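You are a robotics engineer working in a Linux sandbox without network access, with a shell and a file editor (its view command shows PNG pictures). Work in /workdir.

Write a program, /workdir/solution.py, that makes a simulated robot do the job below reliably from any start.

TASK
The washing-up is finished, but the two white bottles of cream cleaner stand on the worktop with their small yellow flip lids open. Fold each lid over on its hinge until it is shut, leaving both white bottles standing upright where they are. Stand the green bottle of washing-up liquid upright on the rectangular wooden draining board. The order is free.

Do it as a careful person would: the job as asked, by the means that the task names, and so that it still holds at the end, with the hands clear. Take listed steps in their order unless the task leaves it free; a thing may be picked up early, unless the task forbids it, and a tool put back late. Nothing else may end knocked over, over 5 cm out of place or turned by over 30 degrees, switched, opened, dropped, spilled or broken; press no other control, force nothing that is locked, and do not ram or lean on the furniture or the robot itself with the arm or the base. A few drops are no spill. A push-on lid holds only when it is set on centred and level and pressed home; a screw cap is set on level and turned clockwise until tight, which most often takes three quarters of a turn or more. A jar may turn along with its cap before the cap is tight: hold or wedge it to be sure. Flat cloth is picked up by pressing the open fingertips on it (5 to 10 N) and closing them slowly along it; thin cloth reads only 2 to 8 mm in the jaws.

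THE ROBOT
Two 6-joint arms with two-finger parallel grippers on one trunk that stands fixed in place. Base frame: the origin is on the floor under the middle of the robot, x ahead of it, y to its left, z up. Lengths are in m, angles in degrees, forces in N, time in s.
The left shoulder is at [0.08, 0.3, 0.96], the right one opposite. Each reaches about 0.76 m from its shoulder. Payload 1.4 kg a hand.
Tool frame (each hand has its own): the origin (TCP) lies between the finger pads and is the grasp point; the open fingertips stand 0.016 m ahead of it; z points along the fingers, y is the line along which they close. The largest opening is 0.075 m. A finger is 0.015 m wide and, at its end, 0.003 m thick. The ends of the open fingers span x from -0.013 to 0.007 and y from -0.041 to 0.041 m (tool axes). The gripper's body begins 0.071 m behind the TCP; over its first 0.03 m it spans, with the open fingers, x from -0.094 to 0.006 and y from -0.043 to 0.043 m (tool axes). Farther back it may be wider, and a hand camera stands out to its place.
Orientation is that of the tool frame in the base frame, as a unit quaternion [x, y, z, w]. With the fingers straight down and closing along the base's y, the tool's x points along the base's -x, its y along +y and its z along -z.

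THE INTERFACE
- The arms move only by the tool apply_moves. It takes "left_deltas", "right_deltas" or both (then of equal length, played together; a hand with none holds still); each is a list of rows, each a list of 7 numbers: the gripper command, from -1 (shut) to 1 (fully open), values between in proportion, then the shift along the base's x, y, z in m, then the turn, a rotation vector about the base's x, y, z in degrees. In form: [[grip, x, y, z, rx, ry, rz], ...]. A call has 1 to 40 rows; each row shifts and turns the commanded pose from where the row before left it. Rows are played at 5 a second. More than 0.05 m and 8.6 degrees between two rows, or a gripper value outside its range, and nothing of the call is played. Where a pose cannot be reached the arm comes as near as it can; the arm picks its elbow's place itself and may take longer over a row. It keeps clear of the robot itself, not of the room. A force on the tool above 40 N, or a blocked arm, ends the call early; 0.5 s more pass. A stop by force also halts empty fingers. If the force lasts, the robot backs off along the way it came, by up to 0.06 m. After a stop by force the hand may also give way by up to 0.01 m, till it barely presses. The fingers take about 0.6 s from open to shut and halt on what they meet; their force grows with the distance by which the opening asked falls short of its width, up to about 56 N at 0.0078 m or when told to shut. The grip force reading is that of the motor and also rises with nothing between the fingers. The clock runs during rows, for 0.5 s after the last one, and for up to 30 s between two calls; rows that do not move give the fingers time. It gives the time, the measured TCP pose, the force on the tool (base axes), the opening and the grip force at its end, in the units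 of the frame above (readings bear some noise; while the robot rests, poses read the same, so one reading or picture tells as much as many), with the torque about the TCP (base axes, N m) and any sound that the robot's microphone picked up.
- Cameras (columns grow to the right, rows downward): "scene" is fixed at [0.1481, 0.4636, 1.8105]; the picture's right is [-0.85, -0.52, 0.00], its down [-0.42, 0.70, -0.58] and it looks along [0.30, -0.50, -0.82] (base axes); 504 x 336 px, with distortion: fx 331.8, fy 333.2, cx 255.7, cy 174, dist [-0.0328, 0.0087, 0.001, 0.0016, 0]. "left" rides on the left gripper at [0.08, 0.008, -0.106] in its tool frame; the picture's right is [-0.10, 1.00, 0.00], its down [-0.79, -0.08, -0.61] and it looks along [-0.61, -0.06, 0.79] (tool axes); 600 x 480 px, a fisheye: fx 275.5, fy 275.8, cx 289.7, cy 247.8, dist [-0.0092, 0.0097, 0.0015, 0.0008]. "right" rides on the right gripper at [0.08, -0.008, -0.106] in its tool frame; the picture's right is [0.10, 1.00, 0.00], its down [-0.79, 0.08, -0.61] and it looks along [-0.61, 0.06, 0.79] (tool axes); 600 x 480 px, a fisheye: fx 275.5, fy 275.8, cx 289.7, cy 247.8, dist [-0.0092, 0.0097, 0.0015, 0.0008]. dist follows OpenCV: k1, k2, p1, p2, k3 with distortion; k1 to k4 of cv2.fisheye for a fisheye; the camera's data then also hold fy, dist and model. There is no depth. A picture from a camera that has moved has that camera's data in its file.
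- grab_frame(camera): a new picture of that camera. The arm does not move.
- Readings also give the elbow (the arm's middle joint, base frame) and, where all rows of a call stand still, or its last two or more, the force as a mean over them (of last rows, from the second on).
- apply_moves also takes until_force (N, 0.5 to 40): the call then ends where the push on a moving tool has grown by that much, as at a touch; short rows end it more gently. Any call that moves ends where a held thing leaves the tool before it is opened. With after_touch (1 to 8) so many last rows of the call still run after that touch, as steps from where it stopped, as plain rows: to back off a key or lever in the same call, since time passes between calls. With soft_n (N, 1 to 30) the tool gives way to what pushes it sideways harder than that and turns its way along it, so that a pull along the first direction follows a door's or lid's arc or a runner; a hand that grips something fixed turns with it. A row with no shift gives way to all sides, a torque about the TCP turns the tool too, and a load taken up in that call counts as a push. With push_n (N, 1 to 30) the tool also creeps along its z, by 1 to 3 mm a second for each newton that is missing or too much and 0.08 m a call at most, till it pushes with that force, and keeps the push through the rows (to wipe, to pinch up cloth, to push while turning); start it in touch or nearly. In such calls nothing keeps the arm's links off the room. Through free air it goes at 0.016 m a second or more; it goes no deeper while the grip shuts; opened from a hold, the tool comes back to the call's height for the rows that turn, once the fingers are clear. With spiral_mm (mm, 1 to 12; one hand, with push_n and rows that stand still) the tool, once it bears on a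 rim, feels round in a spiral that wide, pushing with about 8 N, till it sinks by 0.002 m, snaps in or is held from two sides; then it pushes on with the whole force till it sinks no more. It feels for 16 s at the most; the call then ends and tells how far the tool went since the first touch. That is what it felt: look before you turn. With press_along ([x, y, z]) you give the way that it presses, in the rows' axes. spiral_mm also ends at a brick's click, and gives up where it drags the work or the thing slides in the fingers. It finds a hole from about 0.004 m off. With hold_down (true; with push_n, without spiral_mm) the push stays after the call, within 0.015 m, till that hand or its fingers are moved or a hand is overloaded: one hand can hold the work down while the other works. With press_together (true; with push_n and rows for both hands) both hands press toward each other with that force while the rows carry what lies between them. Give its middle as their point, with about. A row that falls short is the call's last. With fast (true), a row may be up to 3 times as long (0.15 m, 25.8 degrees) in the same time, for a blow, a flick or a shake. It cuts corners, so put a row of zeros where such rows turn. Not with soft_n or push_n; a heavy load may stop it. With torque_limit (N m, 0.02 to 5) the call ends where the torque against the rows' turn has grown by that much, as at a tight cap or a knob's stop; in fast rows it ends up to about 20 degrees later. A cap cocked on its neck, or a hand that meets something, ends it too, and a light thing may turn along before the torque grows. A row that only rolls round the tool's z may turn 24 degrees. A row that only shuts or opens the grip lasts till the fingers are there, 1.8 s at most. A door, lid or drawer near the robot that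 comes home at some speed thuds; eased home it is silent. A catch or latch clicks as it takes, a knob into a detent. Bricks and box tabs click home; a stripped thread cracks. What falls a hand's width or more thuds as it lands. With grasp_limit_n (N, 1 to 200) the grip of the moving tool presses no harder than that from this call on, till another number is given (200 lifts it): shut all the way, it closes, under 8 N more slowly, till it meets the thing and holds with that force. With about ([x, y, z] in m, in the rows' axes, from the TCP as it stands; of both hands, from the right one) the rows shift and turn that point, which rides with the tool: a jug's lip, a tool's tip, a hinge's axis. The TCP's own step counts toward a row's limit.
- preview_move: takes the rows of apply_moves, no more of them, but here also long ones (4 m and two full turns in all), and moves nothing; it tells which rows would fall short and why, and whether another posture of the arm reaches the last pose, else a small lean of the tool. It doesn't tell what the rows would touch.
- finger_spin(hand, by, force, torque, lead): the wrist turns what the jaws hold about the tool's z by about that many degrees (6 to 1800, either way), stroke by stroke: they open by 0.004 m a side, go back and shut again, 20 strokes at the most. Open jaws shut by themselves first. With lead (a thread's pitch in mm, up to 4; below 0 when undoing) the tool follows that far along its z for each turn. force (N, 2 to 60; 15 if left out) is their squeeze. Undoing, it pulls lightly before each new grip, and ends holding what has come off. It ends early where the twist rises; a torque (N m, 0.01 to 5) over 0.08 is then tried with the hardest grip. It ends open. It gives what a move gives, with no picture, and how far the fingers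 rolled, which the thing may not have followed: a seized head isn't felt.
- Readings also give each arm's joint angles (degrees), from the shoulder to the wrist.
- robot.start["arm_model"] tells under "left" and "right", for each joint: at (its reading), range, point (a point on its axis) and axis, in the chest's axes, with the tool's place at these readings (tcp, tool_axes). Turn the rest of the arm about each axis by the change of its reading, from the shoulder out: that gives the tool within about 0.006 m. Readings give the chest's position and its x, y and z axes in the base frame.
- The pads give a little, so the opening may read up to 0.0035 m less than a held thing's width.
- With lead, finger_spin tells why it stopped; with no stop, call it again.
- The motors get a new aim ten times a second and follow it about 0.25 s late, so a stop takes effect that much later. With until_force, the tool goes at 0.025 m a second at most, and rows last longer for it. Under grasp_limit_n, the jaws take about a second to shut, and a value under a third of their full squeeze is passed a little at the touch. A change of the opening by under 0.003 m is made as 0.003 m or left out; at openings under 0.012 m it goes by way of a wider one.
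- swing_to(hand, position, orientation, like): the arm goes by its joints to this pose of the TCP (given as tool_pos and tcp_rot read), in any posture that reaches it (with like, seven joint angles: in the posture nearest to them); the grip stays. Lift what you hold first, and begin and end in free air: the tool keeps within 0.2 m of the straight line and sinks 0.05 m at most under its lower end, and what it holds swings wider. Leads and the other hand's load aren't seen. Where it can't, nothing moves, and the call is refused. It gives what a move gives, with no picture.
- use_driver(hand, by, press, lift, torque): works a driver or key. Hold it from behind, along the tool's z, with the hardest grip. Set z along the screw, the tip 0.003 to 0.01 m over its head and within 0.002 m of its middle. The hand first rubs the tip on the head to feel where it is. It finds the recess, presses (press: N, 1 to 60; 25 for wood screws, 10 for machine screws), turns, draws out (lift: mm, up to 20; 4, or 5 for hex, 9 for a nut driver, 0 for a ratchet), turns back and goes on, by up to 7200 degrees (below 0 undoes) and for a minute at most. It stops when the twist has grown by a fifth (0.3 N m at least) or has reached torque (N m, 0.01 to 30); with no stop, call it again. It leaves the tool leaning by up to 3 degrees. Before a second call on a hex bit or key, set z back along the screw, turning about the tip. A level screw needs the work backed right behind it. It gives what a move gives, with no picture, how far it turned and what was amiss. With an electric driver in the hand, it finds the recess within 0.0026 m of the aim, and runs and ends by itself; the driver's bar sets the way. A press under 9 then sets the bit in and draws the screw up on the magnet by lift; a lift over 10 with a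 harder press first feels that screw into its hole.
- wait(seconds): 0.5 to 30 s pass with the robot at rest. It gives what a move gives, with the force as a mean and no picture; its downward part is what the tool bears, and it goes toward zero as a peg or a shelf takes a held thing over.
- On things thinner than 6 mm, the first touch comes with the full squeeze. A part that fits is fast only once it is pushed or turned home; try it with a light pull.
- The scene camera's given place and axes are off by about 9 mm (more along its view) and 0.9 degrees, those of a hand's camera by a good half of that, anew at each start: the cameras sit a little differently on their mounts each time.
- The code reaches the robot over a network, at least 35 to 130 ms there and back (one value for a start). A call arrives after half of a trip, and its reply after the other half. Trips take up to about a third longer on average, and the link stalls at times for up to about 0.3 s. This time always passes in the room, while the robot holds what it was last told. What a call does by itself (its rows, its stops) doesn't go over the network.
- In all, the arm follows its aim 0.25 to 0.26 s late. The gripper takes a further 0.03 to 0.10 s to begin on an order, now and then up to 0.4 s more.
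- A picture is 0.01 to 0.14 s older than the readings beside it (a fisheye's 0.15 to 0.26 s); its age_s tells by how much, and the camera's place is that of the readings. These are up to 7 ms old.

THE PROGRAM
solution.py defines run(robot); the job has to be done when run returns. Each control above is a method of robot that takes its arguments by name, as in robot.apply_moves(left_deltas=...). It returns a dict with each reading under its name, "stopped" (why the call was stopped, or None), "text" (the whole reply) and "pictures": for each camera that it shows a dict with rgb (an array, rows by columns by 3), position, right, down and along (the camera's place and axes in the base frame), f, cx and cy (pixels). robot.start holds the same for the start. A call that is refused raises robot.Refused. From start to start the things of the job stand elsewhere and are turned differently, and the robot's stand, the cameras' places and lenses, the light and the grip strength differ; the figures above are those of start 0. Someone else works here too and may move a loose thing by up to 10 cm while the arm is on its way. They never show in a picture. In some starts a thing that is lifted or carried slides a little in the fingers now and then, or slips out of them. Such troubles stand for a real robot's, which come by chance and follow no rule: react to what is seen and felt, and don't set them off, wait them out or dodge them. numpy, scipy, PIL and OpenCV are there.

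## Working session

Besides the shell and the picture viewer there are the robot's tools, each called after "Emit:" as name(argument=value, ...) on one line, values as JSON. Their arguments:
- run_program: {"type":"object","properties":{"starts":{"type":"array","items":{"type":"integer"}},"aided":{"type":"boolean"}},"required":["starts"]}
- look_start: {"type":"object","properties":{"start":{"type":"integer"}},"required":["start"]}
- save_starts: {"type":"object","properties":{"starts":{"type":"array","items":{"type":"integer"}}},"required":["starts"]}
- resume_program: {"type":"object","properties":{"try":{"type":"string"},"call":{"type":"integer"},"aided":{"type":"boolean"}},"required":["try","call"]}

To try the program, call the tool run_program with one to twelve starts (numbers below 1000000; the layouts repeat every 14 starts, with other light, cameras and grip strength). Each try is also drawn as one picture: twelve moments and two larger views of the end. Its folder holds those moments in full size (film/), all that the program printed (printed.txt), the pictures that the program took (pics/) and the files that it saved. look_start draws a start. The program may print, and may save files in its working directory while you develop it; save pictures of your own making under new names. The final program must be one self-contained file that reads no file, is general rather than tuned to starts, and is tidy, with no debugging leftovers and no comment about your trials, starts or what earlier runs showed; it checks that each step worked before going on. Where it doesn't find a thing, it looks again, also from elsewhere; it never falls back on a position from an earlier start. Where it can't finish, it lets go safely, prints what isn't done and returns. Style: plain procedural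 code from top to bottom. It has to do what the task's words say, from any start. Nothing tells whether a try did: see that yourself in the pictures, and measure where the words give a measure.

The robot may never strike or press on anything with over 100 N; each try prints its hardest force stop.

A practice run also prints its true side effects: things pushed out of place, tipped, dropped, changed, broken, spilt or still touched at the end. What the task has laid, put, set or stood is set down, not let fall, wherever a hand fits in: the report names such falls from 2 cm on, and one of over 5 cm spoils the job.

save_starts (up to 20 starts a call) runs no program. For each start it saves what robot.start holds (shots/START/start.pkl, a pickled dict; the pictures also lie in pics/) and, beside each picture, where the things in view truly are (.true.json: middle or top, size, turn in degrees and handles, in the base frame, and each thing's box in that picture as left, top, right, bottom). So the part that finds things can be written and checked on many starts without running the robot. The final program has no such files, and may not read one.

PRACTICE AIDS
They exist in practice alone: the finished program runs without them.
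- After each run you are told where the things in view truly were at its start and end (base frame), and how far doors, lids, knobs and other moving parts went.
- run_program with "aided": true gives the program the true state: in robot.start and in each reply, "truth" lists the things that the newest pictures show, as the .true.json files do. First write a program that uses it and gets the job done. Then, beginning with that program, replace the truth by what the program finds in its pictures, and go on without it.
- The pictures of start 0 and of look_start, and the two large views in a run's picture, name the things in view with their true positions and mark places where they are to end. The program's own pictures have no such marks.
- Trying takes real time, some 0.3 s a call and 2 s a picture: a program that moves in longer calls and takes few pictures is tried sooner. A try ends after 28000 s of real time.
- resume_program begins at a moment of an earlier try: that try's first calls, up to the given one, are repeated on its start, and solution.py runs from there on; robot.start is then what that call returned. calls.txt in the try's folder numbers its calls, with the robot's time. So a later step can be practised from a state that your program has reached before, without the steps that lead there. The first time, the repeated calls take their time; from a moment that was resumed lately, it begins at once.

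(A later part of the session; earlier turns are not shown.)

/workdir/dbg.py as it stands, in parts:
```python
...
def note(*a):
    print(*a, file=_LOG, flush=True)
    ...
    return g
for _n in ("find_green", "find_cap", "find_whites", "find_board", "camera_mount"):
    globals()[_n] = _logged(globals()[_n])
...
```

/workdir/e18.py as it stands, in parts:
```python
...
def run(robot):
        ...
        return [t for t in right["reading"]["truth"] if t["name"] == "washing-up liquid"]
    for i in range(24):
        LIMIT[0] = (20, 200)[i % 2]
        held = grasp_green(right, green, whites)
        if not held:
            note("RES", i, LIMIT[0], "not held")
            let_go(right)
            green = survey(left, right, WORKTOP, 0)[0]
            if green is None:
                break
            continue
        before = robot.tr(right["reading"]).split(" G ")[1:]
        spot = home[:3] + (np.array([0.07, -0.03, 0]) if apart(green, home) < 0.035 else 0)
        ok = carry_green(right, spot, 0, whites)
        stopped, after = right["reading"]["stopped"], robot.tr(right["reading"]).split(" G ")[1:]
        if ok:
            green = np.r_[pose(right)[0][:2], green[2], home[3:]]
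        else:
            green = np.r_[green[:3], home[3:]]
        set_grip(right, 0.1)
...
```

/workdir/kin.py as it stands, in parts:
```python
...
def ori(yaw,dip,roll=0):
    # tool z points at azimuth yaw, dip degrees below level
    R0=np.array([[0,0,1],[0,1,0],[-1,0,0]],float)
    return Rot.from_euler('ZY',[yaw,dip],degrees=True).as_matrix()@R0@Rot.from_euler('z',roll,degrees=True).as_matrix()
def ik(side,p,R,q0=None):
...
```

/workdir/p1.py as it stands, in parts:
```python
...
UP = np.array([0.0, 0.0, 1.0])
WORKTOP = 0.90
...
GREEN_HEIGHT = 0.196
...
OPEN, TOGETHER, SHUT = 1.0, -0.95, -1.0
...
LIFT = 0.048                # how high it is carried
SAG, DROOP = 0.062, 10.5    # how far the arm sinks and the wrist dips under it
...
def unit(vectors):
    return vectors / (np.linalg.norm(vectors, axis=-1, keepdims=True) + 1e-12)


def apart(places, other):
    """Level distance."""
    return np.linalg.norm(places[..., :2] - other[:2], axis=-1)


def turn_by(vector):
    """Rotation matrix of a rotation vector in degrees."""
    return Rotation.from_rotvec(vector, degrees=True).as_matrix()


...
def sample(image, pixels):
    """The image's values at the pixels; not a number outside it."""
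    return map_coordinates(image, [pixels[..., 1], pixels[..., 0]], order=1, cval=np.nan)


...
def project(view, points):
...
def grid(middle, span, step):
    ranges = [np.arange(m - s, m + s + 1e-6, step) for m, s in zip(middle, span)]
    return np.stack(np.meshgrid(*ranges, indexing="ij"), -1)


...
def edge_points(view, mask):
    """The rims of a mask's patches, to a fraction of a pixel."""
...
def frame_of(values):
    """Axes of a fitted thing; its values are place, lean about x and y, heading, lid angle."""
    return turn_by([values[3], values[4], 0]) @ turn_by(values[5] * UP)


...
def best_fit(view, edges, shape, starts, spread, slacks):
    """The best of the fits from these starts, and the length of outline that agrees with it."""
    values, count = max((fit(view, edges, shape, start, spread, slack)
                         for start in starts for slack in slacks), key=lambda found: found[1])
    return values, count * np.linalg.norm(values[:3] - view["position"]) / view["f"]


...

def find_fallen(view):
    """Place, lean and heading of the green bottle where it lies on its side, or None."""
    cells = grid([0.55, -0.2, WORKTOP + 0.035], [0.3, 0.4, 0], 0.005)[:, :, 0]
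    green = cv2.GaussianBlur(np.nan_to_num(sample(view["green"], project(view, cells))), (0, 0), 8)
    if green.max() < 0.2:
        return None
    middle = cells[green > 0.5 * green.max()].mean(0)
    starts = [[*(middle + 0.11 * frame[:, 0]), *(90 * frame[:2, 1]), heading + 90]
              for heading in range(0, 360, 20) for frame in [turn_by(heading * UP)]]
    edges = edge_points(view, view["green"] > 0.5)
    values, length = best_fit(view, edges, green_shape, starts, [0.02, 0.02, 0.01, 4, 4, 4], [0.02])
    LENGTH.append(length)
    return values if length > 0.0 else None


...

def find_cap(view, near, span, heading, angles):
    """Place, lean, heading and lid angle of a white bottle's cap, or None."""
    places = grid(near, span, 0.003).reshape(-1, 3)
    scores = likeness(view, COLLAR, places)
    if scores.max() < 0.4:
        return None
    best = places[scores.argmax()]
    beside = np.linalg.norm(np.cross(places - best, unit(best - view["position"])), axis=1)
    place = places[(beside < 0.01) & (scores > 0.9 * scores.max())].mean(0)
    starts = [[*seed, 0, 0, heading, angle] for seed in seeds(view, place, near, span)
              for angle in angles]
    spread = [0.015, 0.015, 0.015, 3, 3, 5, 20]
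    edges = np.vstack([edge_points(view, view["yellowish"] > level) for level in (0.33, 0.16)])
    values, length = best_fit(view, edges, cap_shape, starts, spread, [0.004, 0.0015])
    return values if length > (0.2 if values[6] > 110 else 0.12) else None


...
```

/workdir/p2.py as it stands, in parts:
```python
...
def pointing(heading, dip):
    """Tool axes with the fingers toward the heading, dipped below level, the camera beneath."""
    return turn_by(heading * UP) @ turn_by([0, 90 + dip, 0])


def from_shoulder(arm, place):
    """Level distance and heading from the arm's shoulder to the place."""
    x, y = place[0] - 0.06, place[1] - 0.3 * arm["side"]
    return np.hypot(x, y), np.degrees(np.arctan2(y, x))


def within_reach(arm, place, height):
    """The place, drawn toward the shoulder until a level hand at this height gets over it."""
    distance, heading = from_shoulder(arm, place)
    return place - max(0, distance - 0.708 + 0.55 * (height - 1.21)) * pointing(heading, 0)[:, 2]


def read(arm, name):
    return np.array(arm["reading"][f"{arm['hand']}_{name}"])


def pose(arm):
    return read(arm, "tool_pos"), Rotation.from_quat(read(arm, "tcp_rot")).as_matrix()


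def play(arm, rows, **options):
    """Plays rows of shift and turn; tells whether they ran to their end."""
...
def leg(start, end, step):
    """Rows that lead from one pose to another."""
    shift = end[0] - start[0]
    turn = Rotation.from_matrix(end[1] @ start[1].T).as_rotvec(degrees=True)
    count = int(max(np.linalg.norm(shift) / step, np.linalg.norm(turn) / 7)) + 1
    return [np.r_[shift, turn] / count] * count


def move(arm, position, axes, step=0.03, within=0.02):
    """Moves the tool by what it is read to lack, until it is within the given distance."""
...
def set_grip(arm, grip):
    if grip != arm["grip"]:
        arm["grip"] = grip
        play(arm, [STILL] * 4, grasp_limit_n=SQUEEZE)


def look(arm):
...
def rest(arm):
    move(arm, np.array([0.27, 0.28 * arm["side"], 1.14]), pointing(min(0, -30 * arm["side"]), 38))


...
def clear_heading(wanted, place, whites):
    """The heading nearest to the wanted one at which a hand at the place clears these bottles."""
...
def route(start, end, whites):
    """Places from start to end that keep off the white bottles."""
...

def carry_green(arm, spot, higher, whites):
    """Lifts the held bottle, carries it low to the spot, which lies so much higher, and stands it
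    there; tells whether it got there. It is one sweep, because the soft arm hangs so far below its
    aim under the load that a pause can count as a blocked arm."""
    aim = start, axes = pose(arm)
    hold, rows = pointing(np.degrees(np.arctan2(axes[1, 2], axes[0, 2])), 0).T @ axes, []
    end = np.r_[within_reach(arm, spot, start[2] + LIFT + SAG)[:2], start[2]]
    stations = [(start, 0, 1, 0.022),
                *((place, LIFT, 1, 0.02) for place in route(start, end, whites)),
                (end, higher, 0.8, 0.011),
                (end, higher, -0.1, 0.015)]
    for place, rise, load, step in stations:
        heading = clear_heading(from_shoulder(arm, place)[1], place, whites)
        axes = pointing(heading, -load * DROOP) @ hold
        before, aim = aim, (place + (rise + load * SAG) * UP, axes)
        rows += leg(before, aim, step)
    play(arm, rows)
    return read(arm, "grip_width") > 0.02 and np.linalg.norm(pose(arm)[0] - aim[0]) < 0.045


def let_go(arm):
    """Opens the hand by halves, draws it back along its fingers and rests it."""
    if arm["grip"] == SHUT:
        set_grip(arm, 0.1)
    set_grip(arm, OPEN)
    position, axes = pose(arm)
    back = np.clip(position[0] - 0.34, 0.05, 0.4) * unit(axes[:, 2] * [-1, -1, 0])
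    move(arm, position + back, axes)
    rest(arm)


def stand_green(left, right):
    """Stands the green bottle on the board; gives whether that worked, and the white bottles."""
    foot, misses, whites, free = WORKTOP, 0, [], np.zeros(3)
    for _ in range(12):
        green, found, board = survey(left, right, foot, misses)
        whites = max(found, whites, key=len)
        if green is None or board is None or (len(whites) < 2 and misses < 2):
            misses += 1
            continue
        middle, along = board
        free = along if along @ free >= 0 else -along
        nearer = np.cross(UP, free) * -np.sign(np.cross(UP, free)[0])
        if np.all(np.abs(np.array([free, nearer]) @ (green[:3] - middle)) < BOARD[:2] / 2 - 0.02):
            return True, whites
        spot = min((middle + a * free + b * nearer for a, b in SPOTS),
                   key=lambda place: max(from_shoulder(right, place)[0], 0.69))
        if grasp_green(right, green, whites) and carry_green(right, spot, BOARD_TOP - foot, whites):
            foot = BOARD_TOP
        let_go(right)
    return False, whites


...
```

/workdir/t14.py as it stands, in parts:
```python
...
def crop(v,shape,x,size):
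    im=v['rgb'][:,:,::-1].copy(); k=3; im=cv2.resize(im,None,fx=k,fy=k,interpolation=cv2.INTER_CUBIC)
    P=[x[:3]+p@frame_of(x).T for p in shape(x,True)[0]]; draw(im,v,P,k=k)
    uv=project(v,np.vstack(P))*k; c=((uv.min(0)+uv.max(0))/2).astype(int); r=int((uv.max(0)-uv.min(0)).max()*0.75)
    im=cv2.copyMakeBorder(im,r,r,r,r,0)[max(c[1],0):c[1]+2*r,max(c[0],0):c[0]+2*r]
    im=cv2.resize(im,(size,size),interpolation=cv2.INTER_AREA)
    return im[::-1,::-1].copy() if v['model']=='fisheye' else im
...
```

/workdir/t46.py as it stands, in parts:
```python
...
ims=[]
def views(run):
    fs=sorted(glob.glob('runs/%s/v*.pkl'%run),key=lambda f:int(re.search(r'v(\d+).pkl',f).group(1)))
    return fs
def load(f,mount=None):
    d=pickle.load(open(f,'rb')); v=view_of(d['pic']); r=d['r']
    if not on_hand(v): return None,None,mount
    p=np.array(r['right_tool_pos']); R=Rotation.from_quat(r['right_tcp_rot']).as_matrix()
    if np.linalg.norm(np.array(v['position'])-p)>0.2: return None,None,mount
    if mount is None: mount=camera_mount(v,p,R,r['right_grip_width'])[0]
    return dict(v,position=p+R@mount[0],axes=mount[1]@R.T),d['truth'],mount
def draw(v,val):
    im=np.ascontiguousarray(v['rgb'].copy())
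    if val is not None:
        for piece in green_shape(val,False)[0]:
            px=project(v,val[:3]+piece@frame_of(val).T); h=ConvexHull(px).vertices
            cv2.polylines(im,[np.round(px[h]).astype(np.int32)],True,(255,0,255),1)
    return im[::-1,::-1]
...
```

View /workdir/tmp/m.png

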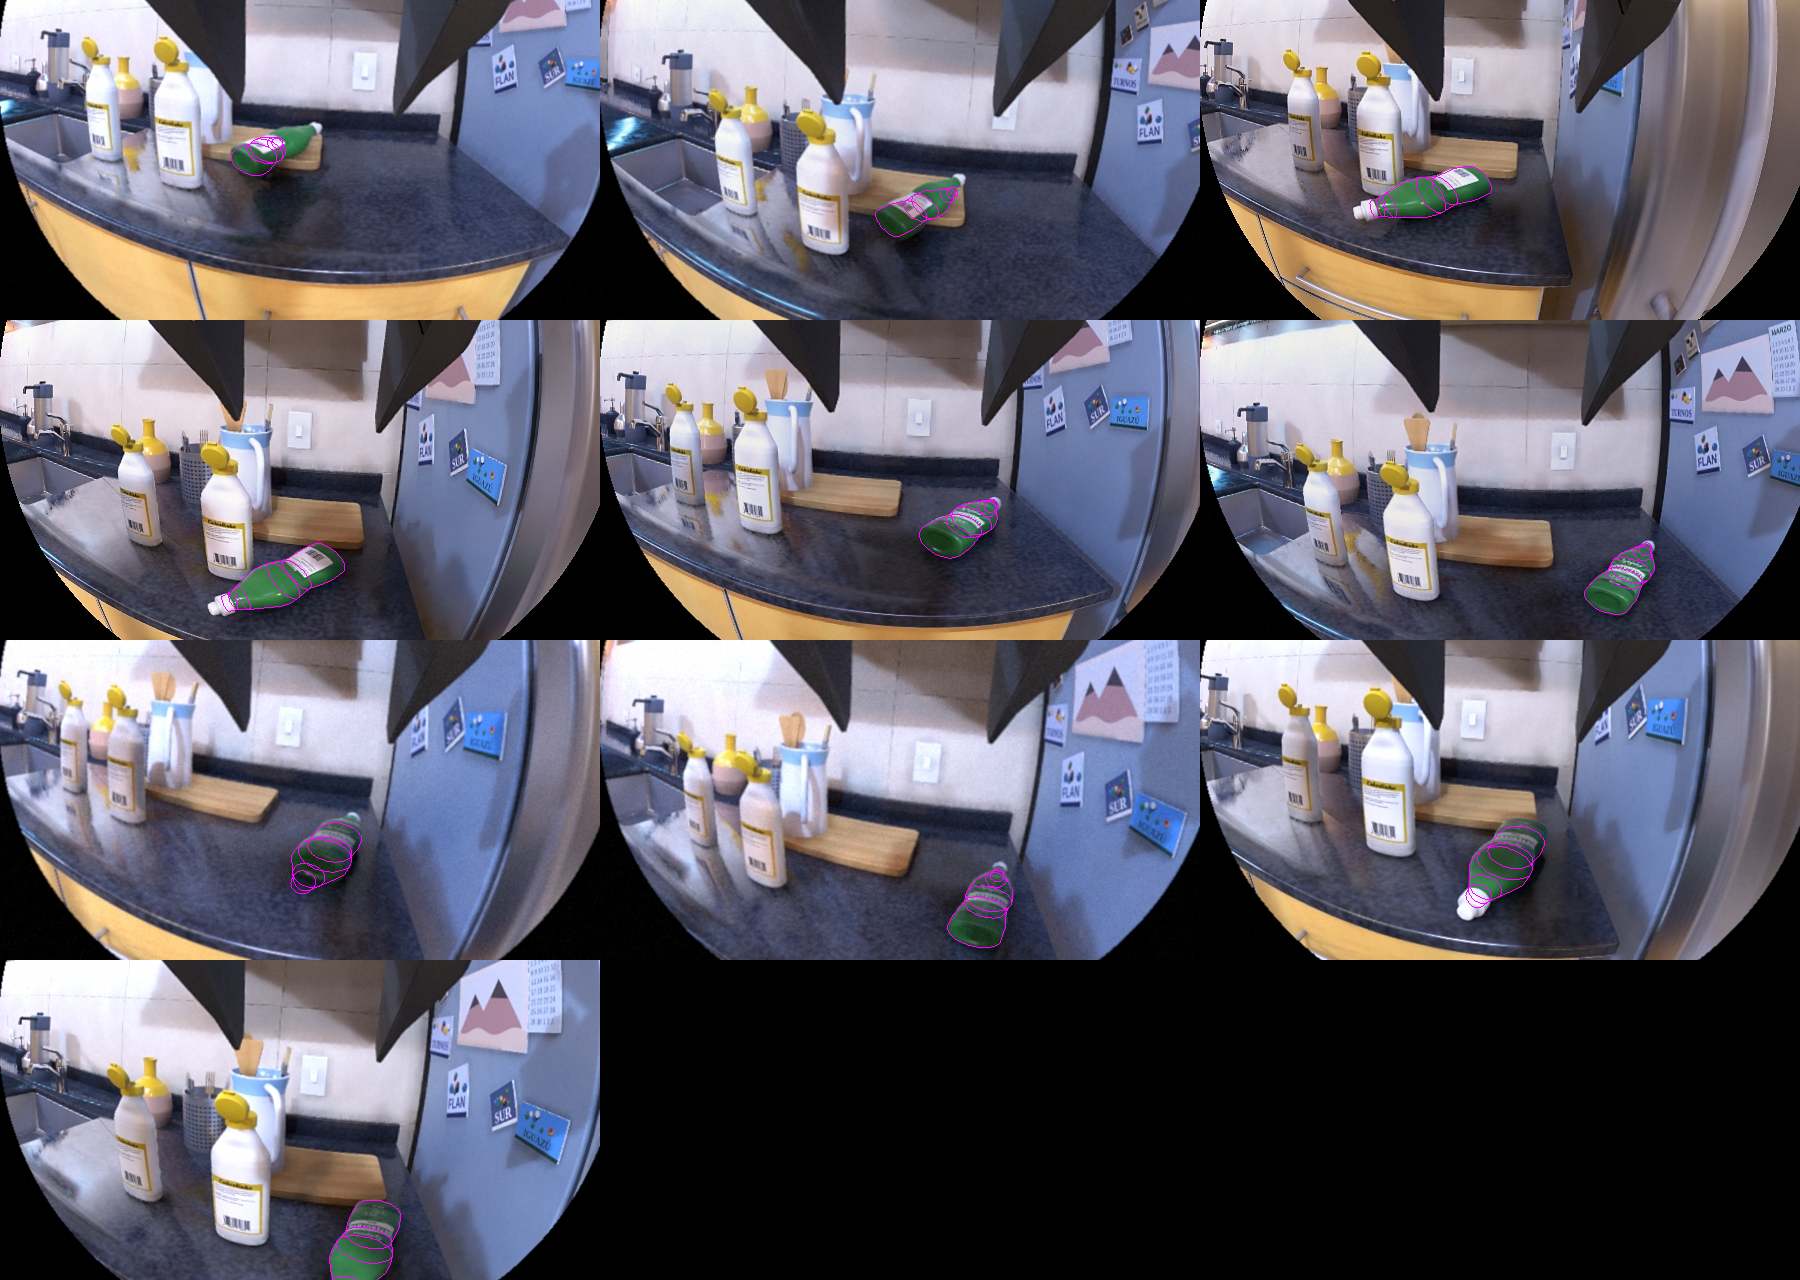

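```bash
cd /workdir && python3 - <<'EOF'
s=open('p1.py').read()
old=s[s.index('def find_fallen'):s.index('def find_cap')]
new='''def find_fallen(view, before=None):
    """Place, lean and heading of the green bottle where it lies on its side, or None."""
    cells = grid([0.55, -0.2, WORKTOP + 0.035], [0.3, 0.4, 0], 0.005)[:, :, 0]
    green = cv2.GaussianBlur(np.nan_to_num(sample(view["green"], project(view, cells))), (0, 0), 8)
    if green.max() < 0.2:
        return None
    middle = cells[green > 0.5 * green.max()].mean(0)
    frames = {heading: turn_by(heading * UP) for heading in range(0, 360, 20)}
    starts = [before] if before is not None else [
        [*(middle + 0.11 * frame[:, 0]), *(90 * frame[:2, 1]), heading + 90]
        for heading, frame in frames.items()]
    edges, spread = edge_points(view, view["green"] > 0.5), [0.02, 0.02, 0.01, 4, 4, 4]
    values, length = best_fit(view, edges, green_shape, starts, spread, [0.02, 0.008])
    LENGTH.append(length)
    return values if length > (0.23 if before is None else 0.1) else None


LENGTH = []


'''
s=s.replace(old,new)
open('p1.py','w').write(s)
s=open('p2.py').read()
s=s.replace('''def stand_green(left''','''def raise_green(arm, whites):
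    """Takes the bottle by its cap if it has fallen over, and swings it up about its foot. The cap
    turns between the pads as on a hinge, and the hand comes round to point away from its arm."""
    move(arm, np.array([0.33, -0.24, 1.2]), pointing(0, 55))
    fallen = None
    for gap in (0.13, 0):
        fallen = find_fallen(look(arm), fallen)
        if fallen is None:
            return
        way = frame_of(fallen)[:, 2]
        line = fallen[:3] - np.linspace(0, GREEN_HEIGHT, 10)[:, None] * way
        outward = from_shoulder(arm, line[-1])[1]
        twist = (outward - heading_of(way) + 90) % 180 - 90
        heading, place = outward - twist, fallen[:3] + 0.005 * UP
        axes = turn_by(0.15 * twist * way) @ pointing(heading, 55)
        if any(apart(line, white).min() < 0.07 for white in whites):
            return
        move(arm, place - gap * axes[:, 2], axes, 0.03 if gap else 0.015, 0.004 + gap / 10)
    set_grip(arm, SHUT)
    if 0.02 < read(arm, "grip_width") < 0.04:
        aim, rows = pose(arm), []
        pivot, swing = line[-1] - 0.022 * UP, np.degrees(np.arccos(way[2])) * unit(np.cross(way, UP))
        for share in np.linspace(0, 1, 25):
            turn, spin = turn_by(share * swing), (0.15 + 0.85 * share ** 2) * twist
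            axes = turn_by(spin * turn @ way) @ pointing(heading, 55 * (1 - share))
            before, aim = aim, (pivot + turn @ (place - pivot), axes)
            rows += leg(before, aim, 0.02)
        play(arm, rows)
    let_go(arm)


def stand_green(left''')
s=s.replace('''def from_shoulder(arm, place):
    """Level distance and heading from the arm's shoulder to the place."""
    x, y = place[0] - 0.06, place[1] - 0.3 * arm["side"]
    return np.hypot(x, y), np.degrees(np.arctan2(y, x))
''','''def heading_of(way):
    return np.degrees(np.arctan2(way[1], way[0]))


def from_shoulder(arm, place):
    """Level distance and heading from the arm's shoulder to the place."""
    way = place[:2] - [0.06, 0.3 * arm["side"]]
    return np.linalg.norm(way), heading_of(way)
''')
s=s.replace("np.degrees(np.arctan2(axes[1, 2], axes[0, 2]))","heading_of(axes[:, 2])")
open('p2.py','w').write(s)
s=open('dbg.py').read()
s=s.replace('("find_green", ','("find_green", "find_fallen", ')
open('dbg.py','w').write(s)
EOF
cat > e19.py <<'EOF'


def run(robot):
    common = dict(robot=robot, reading=robot.start, grip=OPEN, mount_share=-1, clicked=False)
    left, right = dict(common, hand="left", side=1), dict(common, hand="right", side=-1)
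    rest(right)
    look(right)
    raise_green(right, [])
    note(LENGTH)
    look(right)
EOF
cat p1.py p2.py e19.py dbg.py > solution.py; cat > lg2.sh <<'EOF'
sed 's/ *L[12] [0-9.]*\[[^]]*\]//g;s/stopped in //;s/the commanded.*one//' runs/$1*/log.txt | grep -v picture | cut -c1-210
EOF
for r in 045_start29 045_start50 045_start62 045_start4; do tail -1 runs/$r/calls.txt; done
```

```text
201 335.4 s grab_frame
278 481.8 s grab_frame
162 278.0 s grab_frame
30 42.9 s grab_frame
```

Emit:
resume_program(try="045_start4", call=29, aided=true)

```text
start 4: the program ran to its end; ended at 73 s after 18 calls; force stops 0; side effects: washing up liquid tipped; washing up liquid was dropped, not set down; picture: runs/046_start4/film.png
truly, at the start (base frame, m): cream cleaner flip lid middle [0.517, 0.141, 1.122], turned to 120.0 degrees (shut 0.0, open 150.0); second cream cleaner flip lid middle [0.497, -0.059, 1.122], turned to 120.0 degrees (shut 0.0, open 150.0); washing-up liquid middle [0.514, -0.214, 1.012], turned -156.0 degrees; draining board middle [0.75, -0.119, 0.91], turned -90.0 degrees; magnetic card middle [0.457, -0.398, 1.13], turned -180.0 degrees; cream cleaner middle [0.55, 0.141, 1.003], turned 90.0 degrees; cream cleaner middle [0.53, -0.059, 1.003], turned 90.0 degrees; magnetic card middle [0.541, -0.398, 1.135], turned 180.0 degrees; end top drawer middle [0.61, -0.077, 0.735], slid to 0.0 (shut 0.0, open 0.4); sink cupboard right door middle [0.423, 0.398, 0.481], turned to 0.0 degrees (shut 0.0, open 100.0)
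truly, at the end (base frame, m): cream cleaner flip lid middle [0.517, 0.141, 1.122], turned to 120.0 degrees (shut 0.0, open 150.0); second cream cleaner flip lid middle [0.497, -0.059, 1.122], turned to 120.0 degrees (shut 0.0, open 150.0); washing-up liquid middle [0.512, -0.24, 0.925], turned -124.0 degrees; draining board middle [0.75, -0.119, 0.91], turned -90.0 degrees; magnetic card middle [0.457, -0.398, 1.13], turned -180.0 degrees; magnetic note pad middle [0.476, -0.398, 1.291], turned -180.0 degrees; magnetic card middle [0.541, -0.398, 1.135], turned 180.0 degrees; cream cleaner middle [0.55, 0.141, 1.003], turned 90.0 degrees; magnetic card middle [0.445, -0.398, 1.425], turned -180.0 degrees; cream cleaner middle [0.53, -0.059, 1.003], turned 91.0 degrees; magnetic landscape picture middle [0.618, -0.398, 1.274], turned -180.0 degrees; magnetic card middle [0.458, -0.398, 1.506], turned -180.0 degrees; magnetic card middle [0.702, -0.398, 1.121], turned 180.0 degrees
truly, parts that move: cream cleaner flip lid turns from 0 (shut) to 150 (open) degrees: 120 at the start, 120 to 120 on the way, 120 at the end; second cream cleaner flip lid turns from 0 (shut) to 150 (open) degrees: 120 at the start, 120 to 120 on the way, 120 at the end; end top drawer slides from 0 (shut) to 400 (open) mm: 0 at the start, 0 to 0 on the way, 0 at the end; sink cupboard right door turns from 0 (shut) to 100 (open) degrees: 0 at the start, 0 to 0 on the way, 0 at the end; end middle drawer slides from 0 (shut) to 400 (open) mm: 0 at the start, 0 to 0 on the way, 0 at the end
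```

```bash
cd /workdir && sh lg2.sh 046
```

```text
  1 t44.4 r n5 g1.00 d[-38 -79 -81] r[ 0  0 -5] -> [ 0.2701 -0.2791  1.1399] y-0.7 d38.3 r-0.3 F[1 2 3] w0.0747/0 G [0.496, -0.148, 0.925] tilt 90 foot 0.898
     camera_mount 0.9634146341463414
  3 t46.2 r n5 g1.00 d[60 39 60] r[ 0 17  0] -> [ 0.3229 -0.2448  1.1902] y-0.1 d52.3 r-0.2 F[-2 -2 -4] w0.0747/0 G [0.496, -0.148, 0.925] tilt 90 foot 0.898
     find_fallen [  0.4257  -0.0955   0.938  -55.507  -71.7695 227.646 ]
  5 t50.2 r n10 g1.00 d[  52  205 -142] r[ -6   5 -38] -> [ 0.3462 -0.1459  1.1217] y-21.6 d54.6 r-2.5 F[-4 -6 -6] w0.0747/0 G [0.496, -0.148, 0.925] tilt 90 foot 0.898
  6 t51.0 r n6 g1.00 d[ 29 106 -73] r[ -4   2 -20] -> [ 0.348  -0.1387  1.1158] y-22.7 d54.7 r-2.5 F[ 0 -1 -2] w0.0747/0 G [0.496, -0.148, 0.925] tilt 90 foot 0.898
  7 t51.8 r n6 g1.00 d[ 27  99 -67] r[ -4   2 -19] -> [ 0.3509 -0.1304  1.1071] y-25.1 d54.4 r-3.0 F[ 0 -2 -1] w0.0747/0 G [0.496, -0.148, 0.925] tilt 90 foot 0.898
  8 t52.6 r n5 g1.00 d[ 24  91 -58] r[ -3   2 -17] -> [ 0.3534 -0.1234  1.1005] y-26.4 d54.4 r-3.0 F[-3 -4 -4] w0.0747/0 G [0.496, -0.148, 0.925] tilt 90 foot 0.898
     find_fallen [  0.4185  -0.087    0.9414 -51.9221 -70.5419 227.9037]
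 10 t56.0 r n13 g1.00 d[  65   36 -154] r[ -3   2 -14] -> [ 0.4147 -0.0879  0.9488] y-46.4 d54.4 r-7.4 F[-5 -5 -1] w0.0747/0 G [0.496, -0.148, 0.925] tilt 90 foot 0.898
 11 t57.0 r n2 g1.00 d[ 4  1 -2] r[0 0 0] -> [ 0.4194 -0.086   0.9473] y-46.3 d54.4 r-7.2 F[-3 -4 -2] w0.0747/0 G [0.496, -0.148, 0.925] tilt 90 foot 0.898
 12 t61.6 r n4 g-1.00 d[0 0 0] r[0 0 0] -> [ 0.4224 -0.0848  0.9471] y-45.4 d54.2 r-6.6 F[-2 -1  0] w0.0281/18 G [0.496, -0.149, 0.925] tilt 90 foot 0.898
 13 t64.1 r n25 g-1.00 d[ 176 -134  161] r[ -9 -47  55] -> [ 0.4316 -0.0983  0.9889] y-43.1 d45.6 r-8.7 F[-4 -6 -5] w0.0000/26  row 6 (right hand): the held thing left the tool;  G [0.495, -0.151, 0.925] tilt 9
 14 t66.3 r n4 g0.10 d[0 0 0] r[0 0 0] -> [ 0.4315 -0.0983  0.9891] y-43.3 d45.6 r-8.8 F[0 0 0] w0.0414/0 G [0.495, -0.151, 0.925] tilt 90 foot 0.898
 15 t67.9 r n4 g1.00 d[0 0 0] r[0 0 0] -> [ 0.4315 -0.0984  0.9891] y-43.3 d45.6 r-8.8 F[ 0 -1  0] w0.0747/0 G [0.495, -0.151, 0.925] tilt 90 foot 0.898
 16 t69.5 r n5 g1.00 d[-67  63   0] r[0 0 0] -> [ 0.3667 -0.0362  0.9888] y-41.5 d45.9 r-7.6 F[-1 -2  0] w0.0747/0 G [0.512, -0.241, 0.925] tilt 90 foot 0.9
 17 t72.5 r n12 g1.00 d[ -97 -244  151] r[  5 -10  34] -> [ 0.2704 -0.2796  1.1384] y-1.5 d38.0 r-1.1 F[0 2 0] w0.0747/0 G [0.512, -0.24, 0.925] tilt 90 foot 0.898
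[np.float64(0.29684654822094103), np.float64(0.20233757362760083)]
```

```bash
cd /workdir && cat > t47.py <<'EOF'
import sys
args=sys.argv[1:]; sys.argv=sys.argv[:1]
exec(open('t46.py').read().split("if __name__")[0])
from PIL import Image
for run in args:
    run=glob.glob('runs/%s*'%run)[0][5:]
    fs=views(run); mount=load(fs[0])[2]
    log=open('runs/%s/log.txt'%run).read().split('\n')
    for i,l in enumerate(log):
        if 'picture right' in l and i+1<len(log):
            k=int(l.split()[0]); nxt=' '.join(log[i+1:i+3]); m=re.search(r'find_fallen (\[(.*?)\]|None)',log[i+1]) or (re.search(r'find_fallen (\[(.*?)\]|None)',log[i+2]) if 'mount' in log[i+1] else None)
            if not m: continue
            v=load('runs/%s/v%d.pkl'%(run,k),mount)[0]
            ims.append(draw(v,np.array([float(x) for x in m.group(2).split()]) if m.group(2) else None)[120:480,60:560])
while len(ims)%3 and len(ims)>3: ims.append(np.zeros_like(ims[0]))
Image.fromarray(np.vstack([np.hstack(ims[i:i+3]) for i in range(0,len(ims),3)])).save('tmp/m.png')
EOF
python3 t47.py 046; python3 - <<'EOF'
import sys; sys.path.insert(0,'/workdir')
from kin import *
np.set_printoptions(precision=1,suppress=True)
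for p,y,d in [((0.375,-0.04,1.048),-42,55),((0.346,-0.146,1.122),-22,55),((0.33,-0.24,1.2),0,55),((0.42,-0.086,0.947),-46,55)]:
    print(p,ik('right',np.array(p),ori(y,d)))
EOF
```

```text
(0.375, -0.04, 1.048) (array([ 47.4,  26.5,   0. ,  59.2,  88. , 124.9,  86.2]), np.float64(0.019365424999767487))
(0.346, -0.146, 1.122) (array([ 37.4,   6.5,   0. ,  66. ,  87.9, 119.6,  54.1]), np.float64(3.698739707054793e-08))
(0.33, -0.24, 1.2) (array([15.7, -4.2,  0. , 59.7, 88. , 98.9, 12.6]), np.float64(0.011087946428019916))
(0.42, -0.086, 0.947) (array([ 38.9,  30.1,   0. ,  75. ,  71.3, 124.8,  83.7]), np.float64(1.0383735241081757e-12))
```

View /workdir/tmp/m.png

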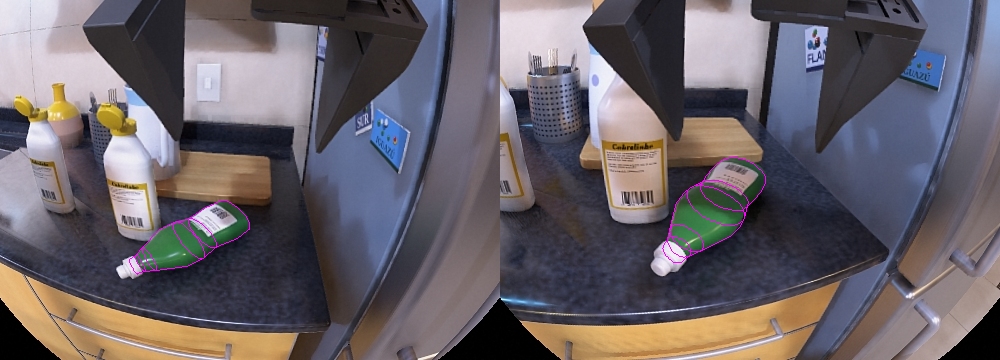

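View /workdir/runs/046_start4/film.png

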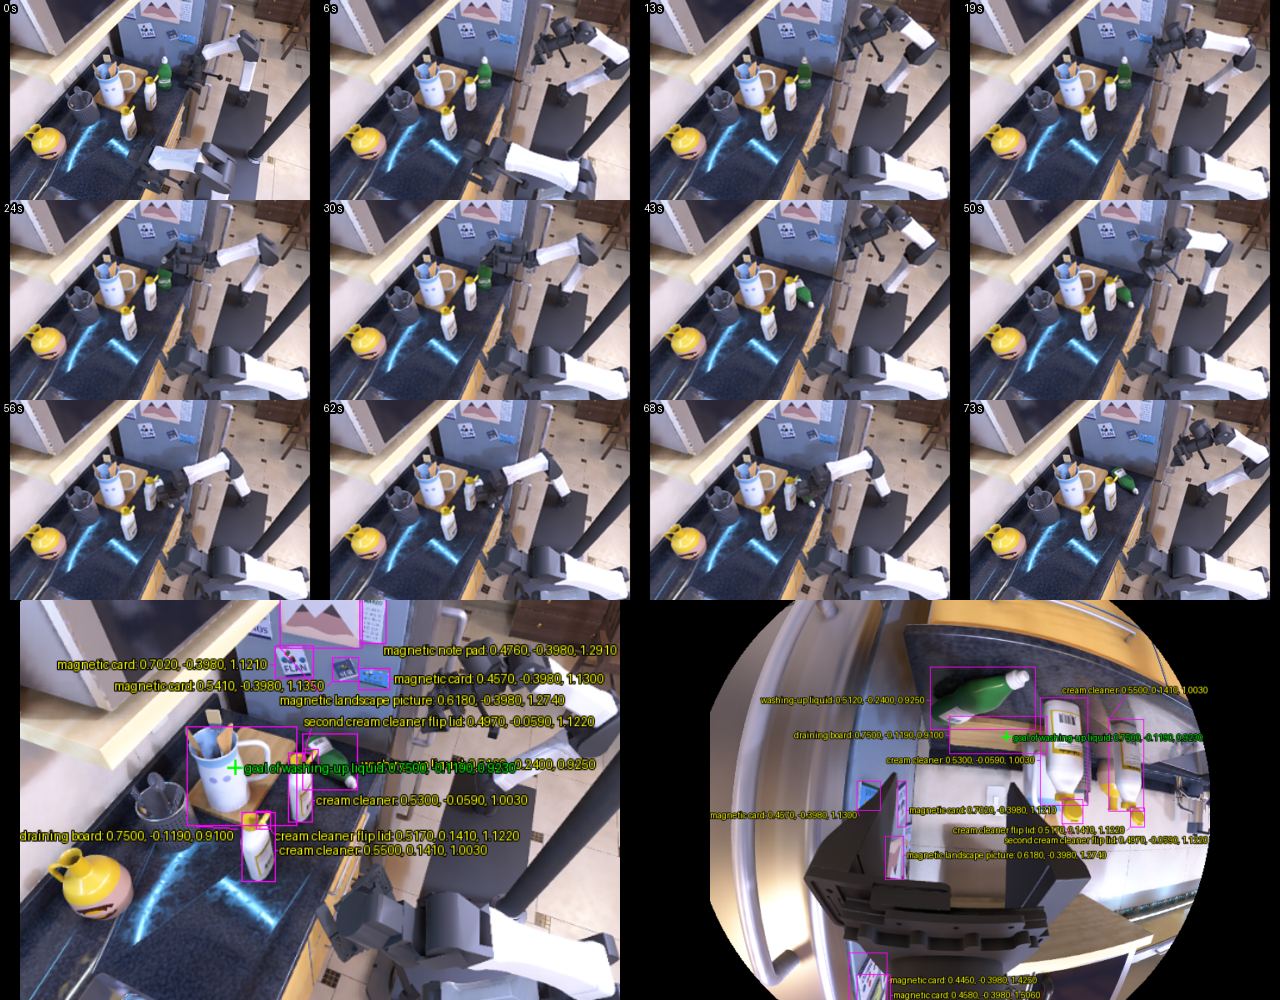

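```bash
cd /workdir && python3 - <<'EOF'
s=open('p2.py').read()
s=s.replace('''    move(arm, np.array([0.33, -0.24, 1.2]), pointing(0, 55))
    fallen = None
    for gap in (0.13, 0):''','''    move(arm, np.array([0.32, -0.24, 1.17]), pointing(0, 52))
    fallen = None
    for gap, dip in ((0.11, 48), (0, 55)):''')
s=s.replace('''outward - twist, fallen[:3] + 0.005 * UP
        axes = turn_by(0.15 * twist * way) @ pointing(heading, 55)''','''outward - twist, fallen[:3] + 0.008 * way - 0.002 * UP
        axes = turn_by(0.15 * twist * way) @ pointing(heading, dip)''')
s=s.replace("pointing(heading, 55 * (1 - share))","pointing(heading, dip * (1 - share))")
open('p2.py','w').write(s)
EOF
cat > e19.py <<'EOF'


_set_grip = set_grip
def set_grip(arm, grip):
    if grip == SHUT or arm["grip"] == SHUT:
        look(arm)
    _set_grip(arm, grip)
    if grip == SHUT:
        look(arm)


def run(robot):
    common = dict(robot=robot, reading=robot.start, grip=OPEN, mount_share=-1, clicked=False)
    left, right = dict(common, hand="left", side=1), dict(common, hand="right", side=-1)
    rest(right)
    look(right)
    raise_green(right, [])
    note(np.array(LENGTH))
    look(right)
EOF
cat > t48.py <<'EOF'
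import sys,glob
from PIL import Image
fs=sorted(glob.glob('runs/%s*/pics/*_right.png'%sys.argv[1]))[int(sys.argv[2]):int(sys.argv[3]) or None]
m=Image.new('RGB',(400*len(fs),400))
for i,f in enumerate(fs): m.paste(Image.open(f).convert('RGB').rotate(180).crop((100,80,500,480)),(400*i,0))
m.save('tmp/m.png')
EOF
cat p1.py p2.py e19.py dbg.py > solution.py
```

```text
(no output)
```

Emit:
resume_program(try="045_start4", call=29, aided=true)

```text
start 4: the program ran to its end; ended at 74 s after 20 calls; force stops 0; side effects: washing up liquid was dropped, not set down; picture: runs/047_start4/film.png
truly, at the start (base frame, m): cream cleaner flip lid middle [0.517, 0.141, 1.122], turned to 120.0 degrees (shut 0.0, open 150.0); second cream cleaner flip lid middle [0.497, -0.059, 1.122], turned to 120.0 degrees (shut 0.0, open 150.0); washing-up liquid middle [0.514, -0.214, 1.012], turned -156.0 degrees; draining board middle [0.75, -0.119, 0.91], turned -90.0 degrees; magnetic card middle [0.457, -0.398, 1.13], turned -180.0 degrees; cream cleaner middle [0.55, 0.141, 1.003], turned 90.0 degrees; cream cleaner middle [0.53, -0.059, 1.003], turned 90.0 degrees; magnetic card middle [0.541, -0.398, 1.135], turned 180.0 degrees; end top drawer middle [0.61, -0.077, 0.735], slid to 0.0 (shut 0.0, open 0.4); sink cupboard right door middle [0.423, 0.398, 0.481], turned to 0.0 degrees (shut 0.0, open 100.0)
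truly, at the end (base frame, m): cream cleaner flip lid middle [0.517, 0.141, 1.122], turned to 120.0 degrees (shut 0.0, open 150.0); second cream cleaner flip lid middle [0.527, -0.059, 1.119], turned to 25.0 degrees (shut 0.0, open 150.0); washing-up liquid middle [0.621, -0.223, 1.013], turned -103.0 degrees; draining board middle [0.751, -0.119, 0.91], turned -90.0 degrees; magnetic card middle [0.457, -0.398, 1.13], turned -180.0 degrees; magnetic note pad middle [0.476, -0.398, 1.291], turned -180.0 degrees; magnetic card middle [0.541, -0.398, 1.135], turned 180.0 degrees; cream cleaner middle [0.55, 0.141, 1.003], turned 90.0 degrees; magnetic card middle [0.445, -0.398, 1.425], turned -180.0 degrees; cream cleaner middle [0.53, -0.059, 1.003], turned 91.0 degrees; magnetic landscape picture middle [0.618, -0.398, 1.274], turned -180.0 degrees; magnetic card middle [0.458, -0.398, 1.506], turned -180.0 degrees
truly, parts that move: cream cleaner flip lid turns from 0 (shut) to 150 (open) degrees: 120 at the start, 120 to 120 on the way, 120 at the end; second cream cleaner flip lid turns from 0 (shut) to 150 (open) degrees: 120 at the start, 25 to 120 on the way, 25 at the end; end top drawer slides from 0 (shut) to 400 (open) mm: 0 at the start, 0 to 0 on the way, 0 at the end; sink cupboard right door turns from 0 (shut) to 100 (open) degrees: 0 at the start, 0 to 0 on the way, 0 at the end; microwave timer turns from 0 (shut) to 280 (open) degrees: 0 at the start, 0 to 0 on the way, 0 at the end; end middle drawer slides from 0 (shut) to 400 (open) mm: 0 at the start, 0 to 0 on the way, 0 at the end
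```

```bash
cd /workdir && sh lg2.sh 047; python3 t48.py 047 -4 0
```

```text
  1 t44.4 r n5 g1.00 d[-38 -79 -81] r[ 0  0 -5] -> [ 0.2701 -0.2791  1.1399] y-0.7 d38.3 r-0.3 F[1 2 3] w0.0747/0 G [0.496, -0.148, 0.925] tilt 90 foot 0.898
     camera_mount 0.9634146341463414
  3 t46.1 r n4 g1.00 d[50 39 30] r[ 0 14  0] -> [ 0.3197 -0.2405  1.1685] y0.1 d51.4 r-0.0 F[-2 -3 -5] w0.0747/0 G [0.496, -0.148, 0.925] tilt 90 foot 0.898
     find_fallen [  0.4264  -0.0945   0.9364 -55.8222 -71.7755 226.4573]
  5 t50.5 r n10 g1.00 d[  49  204 -153] r[ -8  -1 -38] -> [ 0.3571 -0.0787  1.0477] y-35.5 d49.8 r-5.1 F[-2 -4 -3] w0.0747/0 G [0.496, -0.148, 0.925] tilt 90 foot 0.898
  6 t51.3 r n3 g1.00 d[ 11  42 -32] r[-3 -1 -8] -> [ 0.3583 -0.0754  1.0453] y-36.4 d49.3 r-5.1 F[-1 -3 -2] w0.0747/0 G [0.496, -0.148, 0.925] tilt 90 foot 0.898
  7 t52.1 r n3 g1.00 d[ 10  39 -30] r[-3  0 -7] -> [ 0.3602 -0.0713  1.0383] y-37.4 d49.5 r-5.3 F[-1 -2  0] w0.0747/0 G [0.496, -0.148, 0.925] tilt 90 foot 0.898
  8 t52.9 r n3 g1.00 d[  8  35 -23] r[-2  0 -7] -> [ 0.3609 -0.0688  1.0348] y-38.0 d48.9 r-5.4 F[-4 -6 -3] w0.0747/0 G [0.496, -0.148, 0.925] tilt 90 foot 0.898
     find_fallen [  0.4329  -0.0893   0.9237 -55.2232 -69.6497 227.5488]
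 10 t55.8 r n10 g1.00 d[  66  -16 -113] r[ 2  6 -7] -> [ 0.426  -0.0846  0.926 ] y-47.9 d53.7 r-6.9 F[-3 -2  1] w0.0747/0 G [0.496, -0.148, 0.925] tilt 90 foot 0.898
 12 t60.3 r n4 g-1.00 d[0 0 0] r[0 0 0] -> [ 0.426  -0.0838  0.9237] y-48.1 d53.8 r-7.1 F[0 0 0] w0.0303/19 G [0.497, -0.147, 0.925] tilt 90 foot 0.898
 14 t66.4 r n25 g-1.00 d[ 176 -140  179] r[-10 -46  56] -> [ 0.5814 -0.2039  1.1004] y1.3 d7.4 r-5.2 F[ 0 -1  0] w0.0000/9  row 23 (right hand): the held thing left the tool;  G [0.625, -0.225, 1.013] tilt 2 fo
 16 t68.1 r n4 g0.10 d[0 0 0] r[0 0 0] -> [ 0.5813 -0.2036  1.1004] y1.4 d7.5 r-5.2 F[-1  0  0] w0.0414/0 G [0.621, -0.223, 1.013] tilt 0 foot 0.9
 17 t69.7 r n4 g1.00 d[0 0 0] r[0 0 0] -> [ 0.5815 -0.2043  1.1004] y1.4 d7.5 r-5.2 F[0 0 0] w0.0744/0 G [0.621, -0.223, 1.013] tilt 0 foot 0.9
 18 t72.3 r n10 g1.00 d[-241   -6    0] r[0 0 0] -> [ 0.3425 -0.2094  1.1066] y1.7 d6.9 r-5.1 F[ 2 -1  3] w0.0744/0 G [0.621, -0.223, 1.013] tilt 0 foot 0.9
 19 t74.1 r n6 g1.00 d[-73 -71  33] r[ 4 31 -4] -> [ 0.2693 -0.281   1.1317] y-0.7 d38.6 r-0.1 F[-1  2 -4] w0.0744/0 G [0.621, -0.223, 1.013] tilt 0 foot 0.9
[0.2977 0.1775]
```

View /workdir/tmp/m.png

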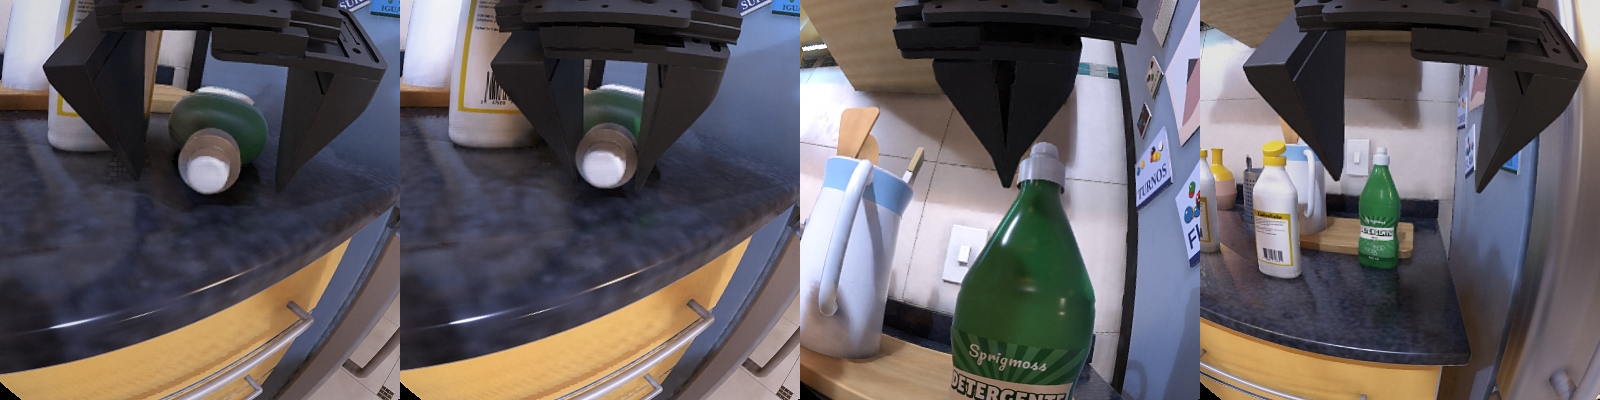

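```bash
cd /workdir && python3 - <<'EOF'
s=open('p2.py').read()
old=s[s.index('def carry_green'):s.index('def let_go')]
new='''def sweep(arm, stations):
    """Takes the held bottle through stations of place, axes, share of its weight borne and step;
    tells whether it got there. There is no pause, because the soft arm hangs so far below its aim
    under the load that a pause can count as a blocked arm."""
    aim, rows = pose(arm), []
    for place, axes, load, step in stations:
        before, aim = aim, (place + load * SAG * UP, axes @ turn_by([0, -load * DROOP, 0]))
        rows += leg(before, aim, step)
    play(arm, rows)
    return read(arm, "grip_width") > 0.02 and np.linalg.norm(pose(arm)[0] - aim[0]) < 0.045


def carry_green(arm, spot, higher, whites):
    """Carries the held bottle low to the spot, which lies so much higher, and stands it there."""
    start, axes = pose(arm)
    end = np.r_[within_reach(arm, spot, start[2] + LIFT + SAG)[:2], start[2]]
    stations = [(start, axes, 1, 0.022)]
    for place in route(start, end, whites):
        heading = clear_heading(from_shoulder(arm, place)[1], place, whites)
        axes = turn_by((heading - heading_of(axes[:, 2])) * UP) @ axes
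        stations.append((place + LIFT * UP, axes, 1, 0.02))
    end = end + higher * UP
    return sweep(arm, stations + [(end, axes, 0.8, 0.011), (end, axes, -0.1, 0.015)])


'''
s=s.replace(old,new)
old=s[s.index('def raise_green'):s.index('def stand_green')]
new='''def raise_green(arm, whites):
    """Takes the bottle by its cap if it has fallen over, and swings it up about its foot. The cap
    first turns between the pads as on a hinge; then the hand turns with it."""
    move(arm, np.array([0.32, -0.24, 1.17]), pointing(0, 52))
    fallen = None
    for gap, dip in ((0.1, 44), (0, 55)):
        fallen = find_fallen(look(arm), fallen)
        if fallen is None:
            return
        way = frame_of(fallen)[:, 2]
        line = fallen[:3] - np.linspace(-0.008, GREEN_HEIGHT, 10)[:, None] * way
        outward = from_shoulder(arm, line[-1])[1]
        twist = (outward - heading_of(way) + 90) % 180 - 90
        axes = turn_by(0.15 * twist * way) @ pointing(outward - twist, dip)
        if any(apart(line, white).min() < 0.07 for white in whites):
            return
        move(arm, line[0] - gap * axes[:, 2], axes, 0.03 if gap else 0.015, 0.004 + gap / 10)
    set_grip(arm, SHUT)
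    if 0.022 < read(arm, "grip_width") < 0.036:
        pivot, away, stations = line[-1] - 0.022 * UP, np.sign(way @ axes[:, 2]), []
        for share in np.linspace(0, 1, 25):
            turn = turn_by(share * np.degrees(np.arccos(way[2])) * unit(np.cross(way, UP)))
            dip = np.interp(share, [0, 0.55, 1], [55, 15 + 25 * away, 15 - 15 * away])
            axes = turn_by(max(share, 0.15) * twist * turn @ way) @ pointing(outward - twist, dip)
            stations.append((pivot + turn @ (line[0] - pivot), axes, max(0.4, 0.9 * share), 0.022))
        sweep(arm, stations + [(stations[-1][0], axes, -0.1, 0.015)])
    let_go(arm)


'''
s=s.replace(old,new)
s=s.replace('''        if green is None or board is None or (len(whites) < 2 and misses < 2):
''','''        if green is None:
            raise_green(right, whites)
        if green is None or board is None or (len(whites) < 2 and misses < 2):
''')
open('p2.py','w').write(s)
EOF
cat > e20.py <<'EOF'


def run(robot):
    common = dict(robot=robot, reading=robot.start, grip=OPEN, mount_share=-1, clicked=False)
    left, right = dict(common, hand="left", side=1), dict(common, hand="right", side=-1)
    print(stand_green(left, right)[0])
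    note(np.array(LENGTH))
EOF
cat p1.py p2.py e20.py dbg.py > solution.py
```

```text
(no output)
```

Emit:
resume_program(try="045_start4", call=29, aided=true)

```text
start 4: the program ran to its end; ended at 242 s after 134 calls; force stops 0; side effects: none; picture: runs/048_start4/film.png
truly, at the start (base frame, m): cream cleaner flip lid middle [0.517, 0.141, 1.122], turned to 120.0 degrees (shut 0.0, open 150.0); second cream cleaner flip lid middle [0.497, -0.059, 1.122], turned to 120.0 degrees (shut 0.0, open 150.0); washing-up liquid middle [0.514, -0.214, 1.012], turned -156.0 degrees; draining board middle [0.75, -0.119, 0.91], turned -90.0 degrees; magnetic card middle [0.457, -0.398, 1.13], turned -180.0 degrees; cream cleaner middle [0.55, 0.141, 1.003], turned 90.0 degrees; cream cleaner middle [0.53, -0.059, 1.003], turned 90.0 degrees; magnetic card middle [0.541, -0.398, 1.135], turned 180.0 degrees; end top drawer middle [0.61, -0.077, 0.735], slid to 0.0 (shut 0.0, open 0.4); sink cupboard right door middle [0.423, 0.398, 0.481], turned to 0.0 degrees (shut 0.0, open 100.0)
truly, at the end (base frame, m): cream cleaner flip lid middle [0.517, 0.141, 1.122], turned to 120.0 degrees (shut 0.0, open 150.0); second cream cleaner flip lid middle [0.497, -0.059, 1.122], turned to 120.0 degrees (shut 0.0, open 150.0); washing-up liquid middle [0.737, -0.203, 1.033], turned -91.0 degrees; draining board middle [0.75, -0.119, 0.91], turned -90.0 degrees; magnetic card middle [0.457, -0.398, 1.13], turned -180.0 degrees; magnetic note pad middle [0.476, -0.398, 1.291], turned -180.0 degrees; magnetic card middle [0.541, -0.398, 1.135], turned 180.0 degrees; magnetic card middle [0.445, -0.398, 1.425], turned -180.0 degrees; cream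 cleaner middle [0.55, 0.141, 1.003], turned 90.0 degrees; cream cleaner middle [0.531, -0.058, 1.003], turned 92.0 degrees; magnetic landscape picture middle [0.618, -0.398, 1.274], turned -180.0 degrees; magnetic card middle [0.458, -0.398, 1.506], turned -180.0 degrees; magnetic card middle [0.57, -0.398, 1.491], turned -180.0 degrees
truly, parts that move: cream cleaner flip lid turns from 0 (shut) to 150 (open) degrees: 120 at the start, 120 to 120 on the way, 120 at the end; second cream cleaner flip lid turns from 0 (shut) to 150 (open) degrees: 120 at the start, 120 to 120 on the way, 120 at the end; end top drawer slides from 0 (shut) to 400 (open) mm: 0 at the start, 0 to 0 on the way, 0 at the end; sink cupboard right door turns from 0 (shut) to 100 (open) degrees: 0 at the start, 0 to 0 on the way, 0 at the end; microwave timer turns from 0 (shut) to 280 (open) degrees: 0 at the start, 0 to 0 on the way, 0 at the end; end middle drawer slides from 0 (shut) to 400 (open) mm: 0 at the start, 0 to 0 on the way, 0 at the end
True
```

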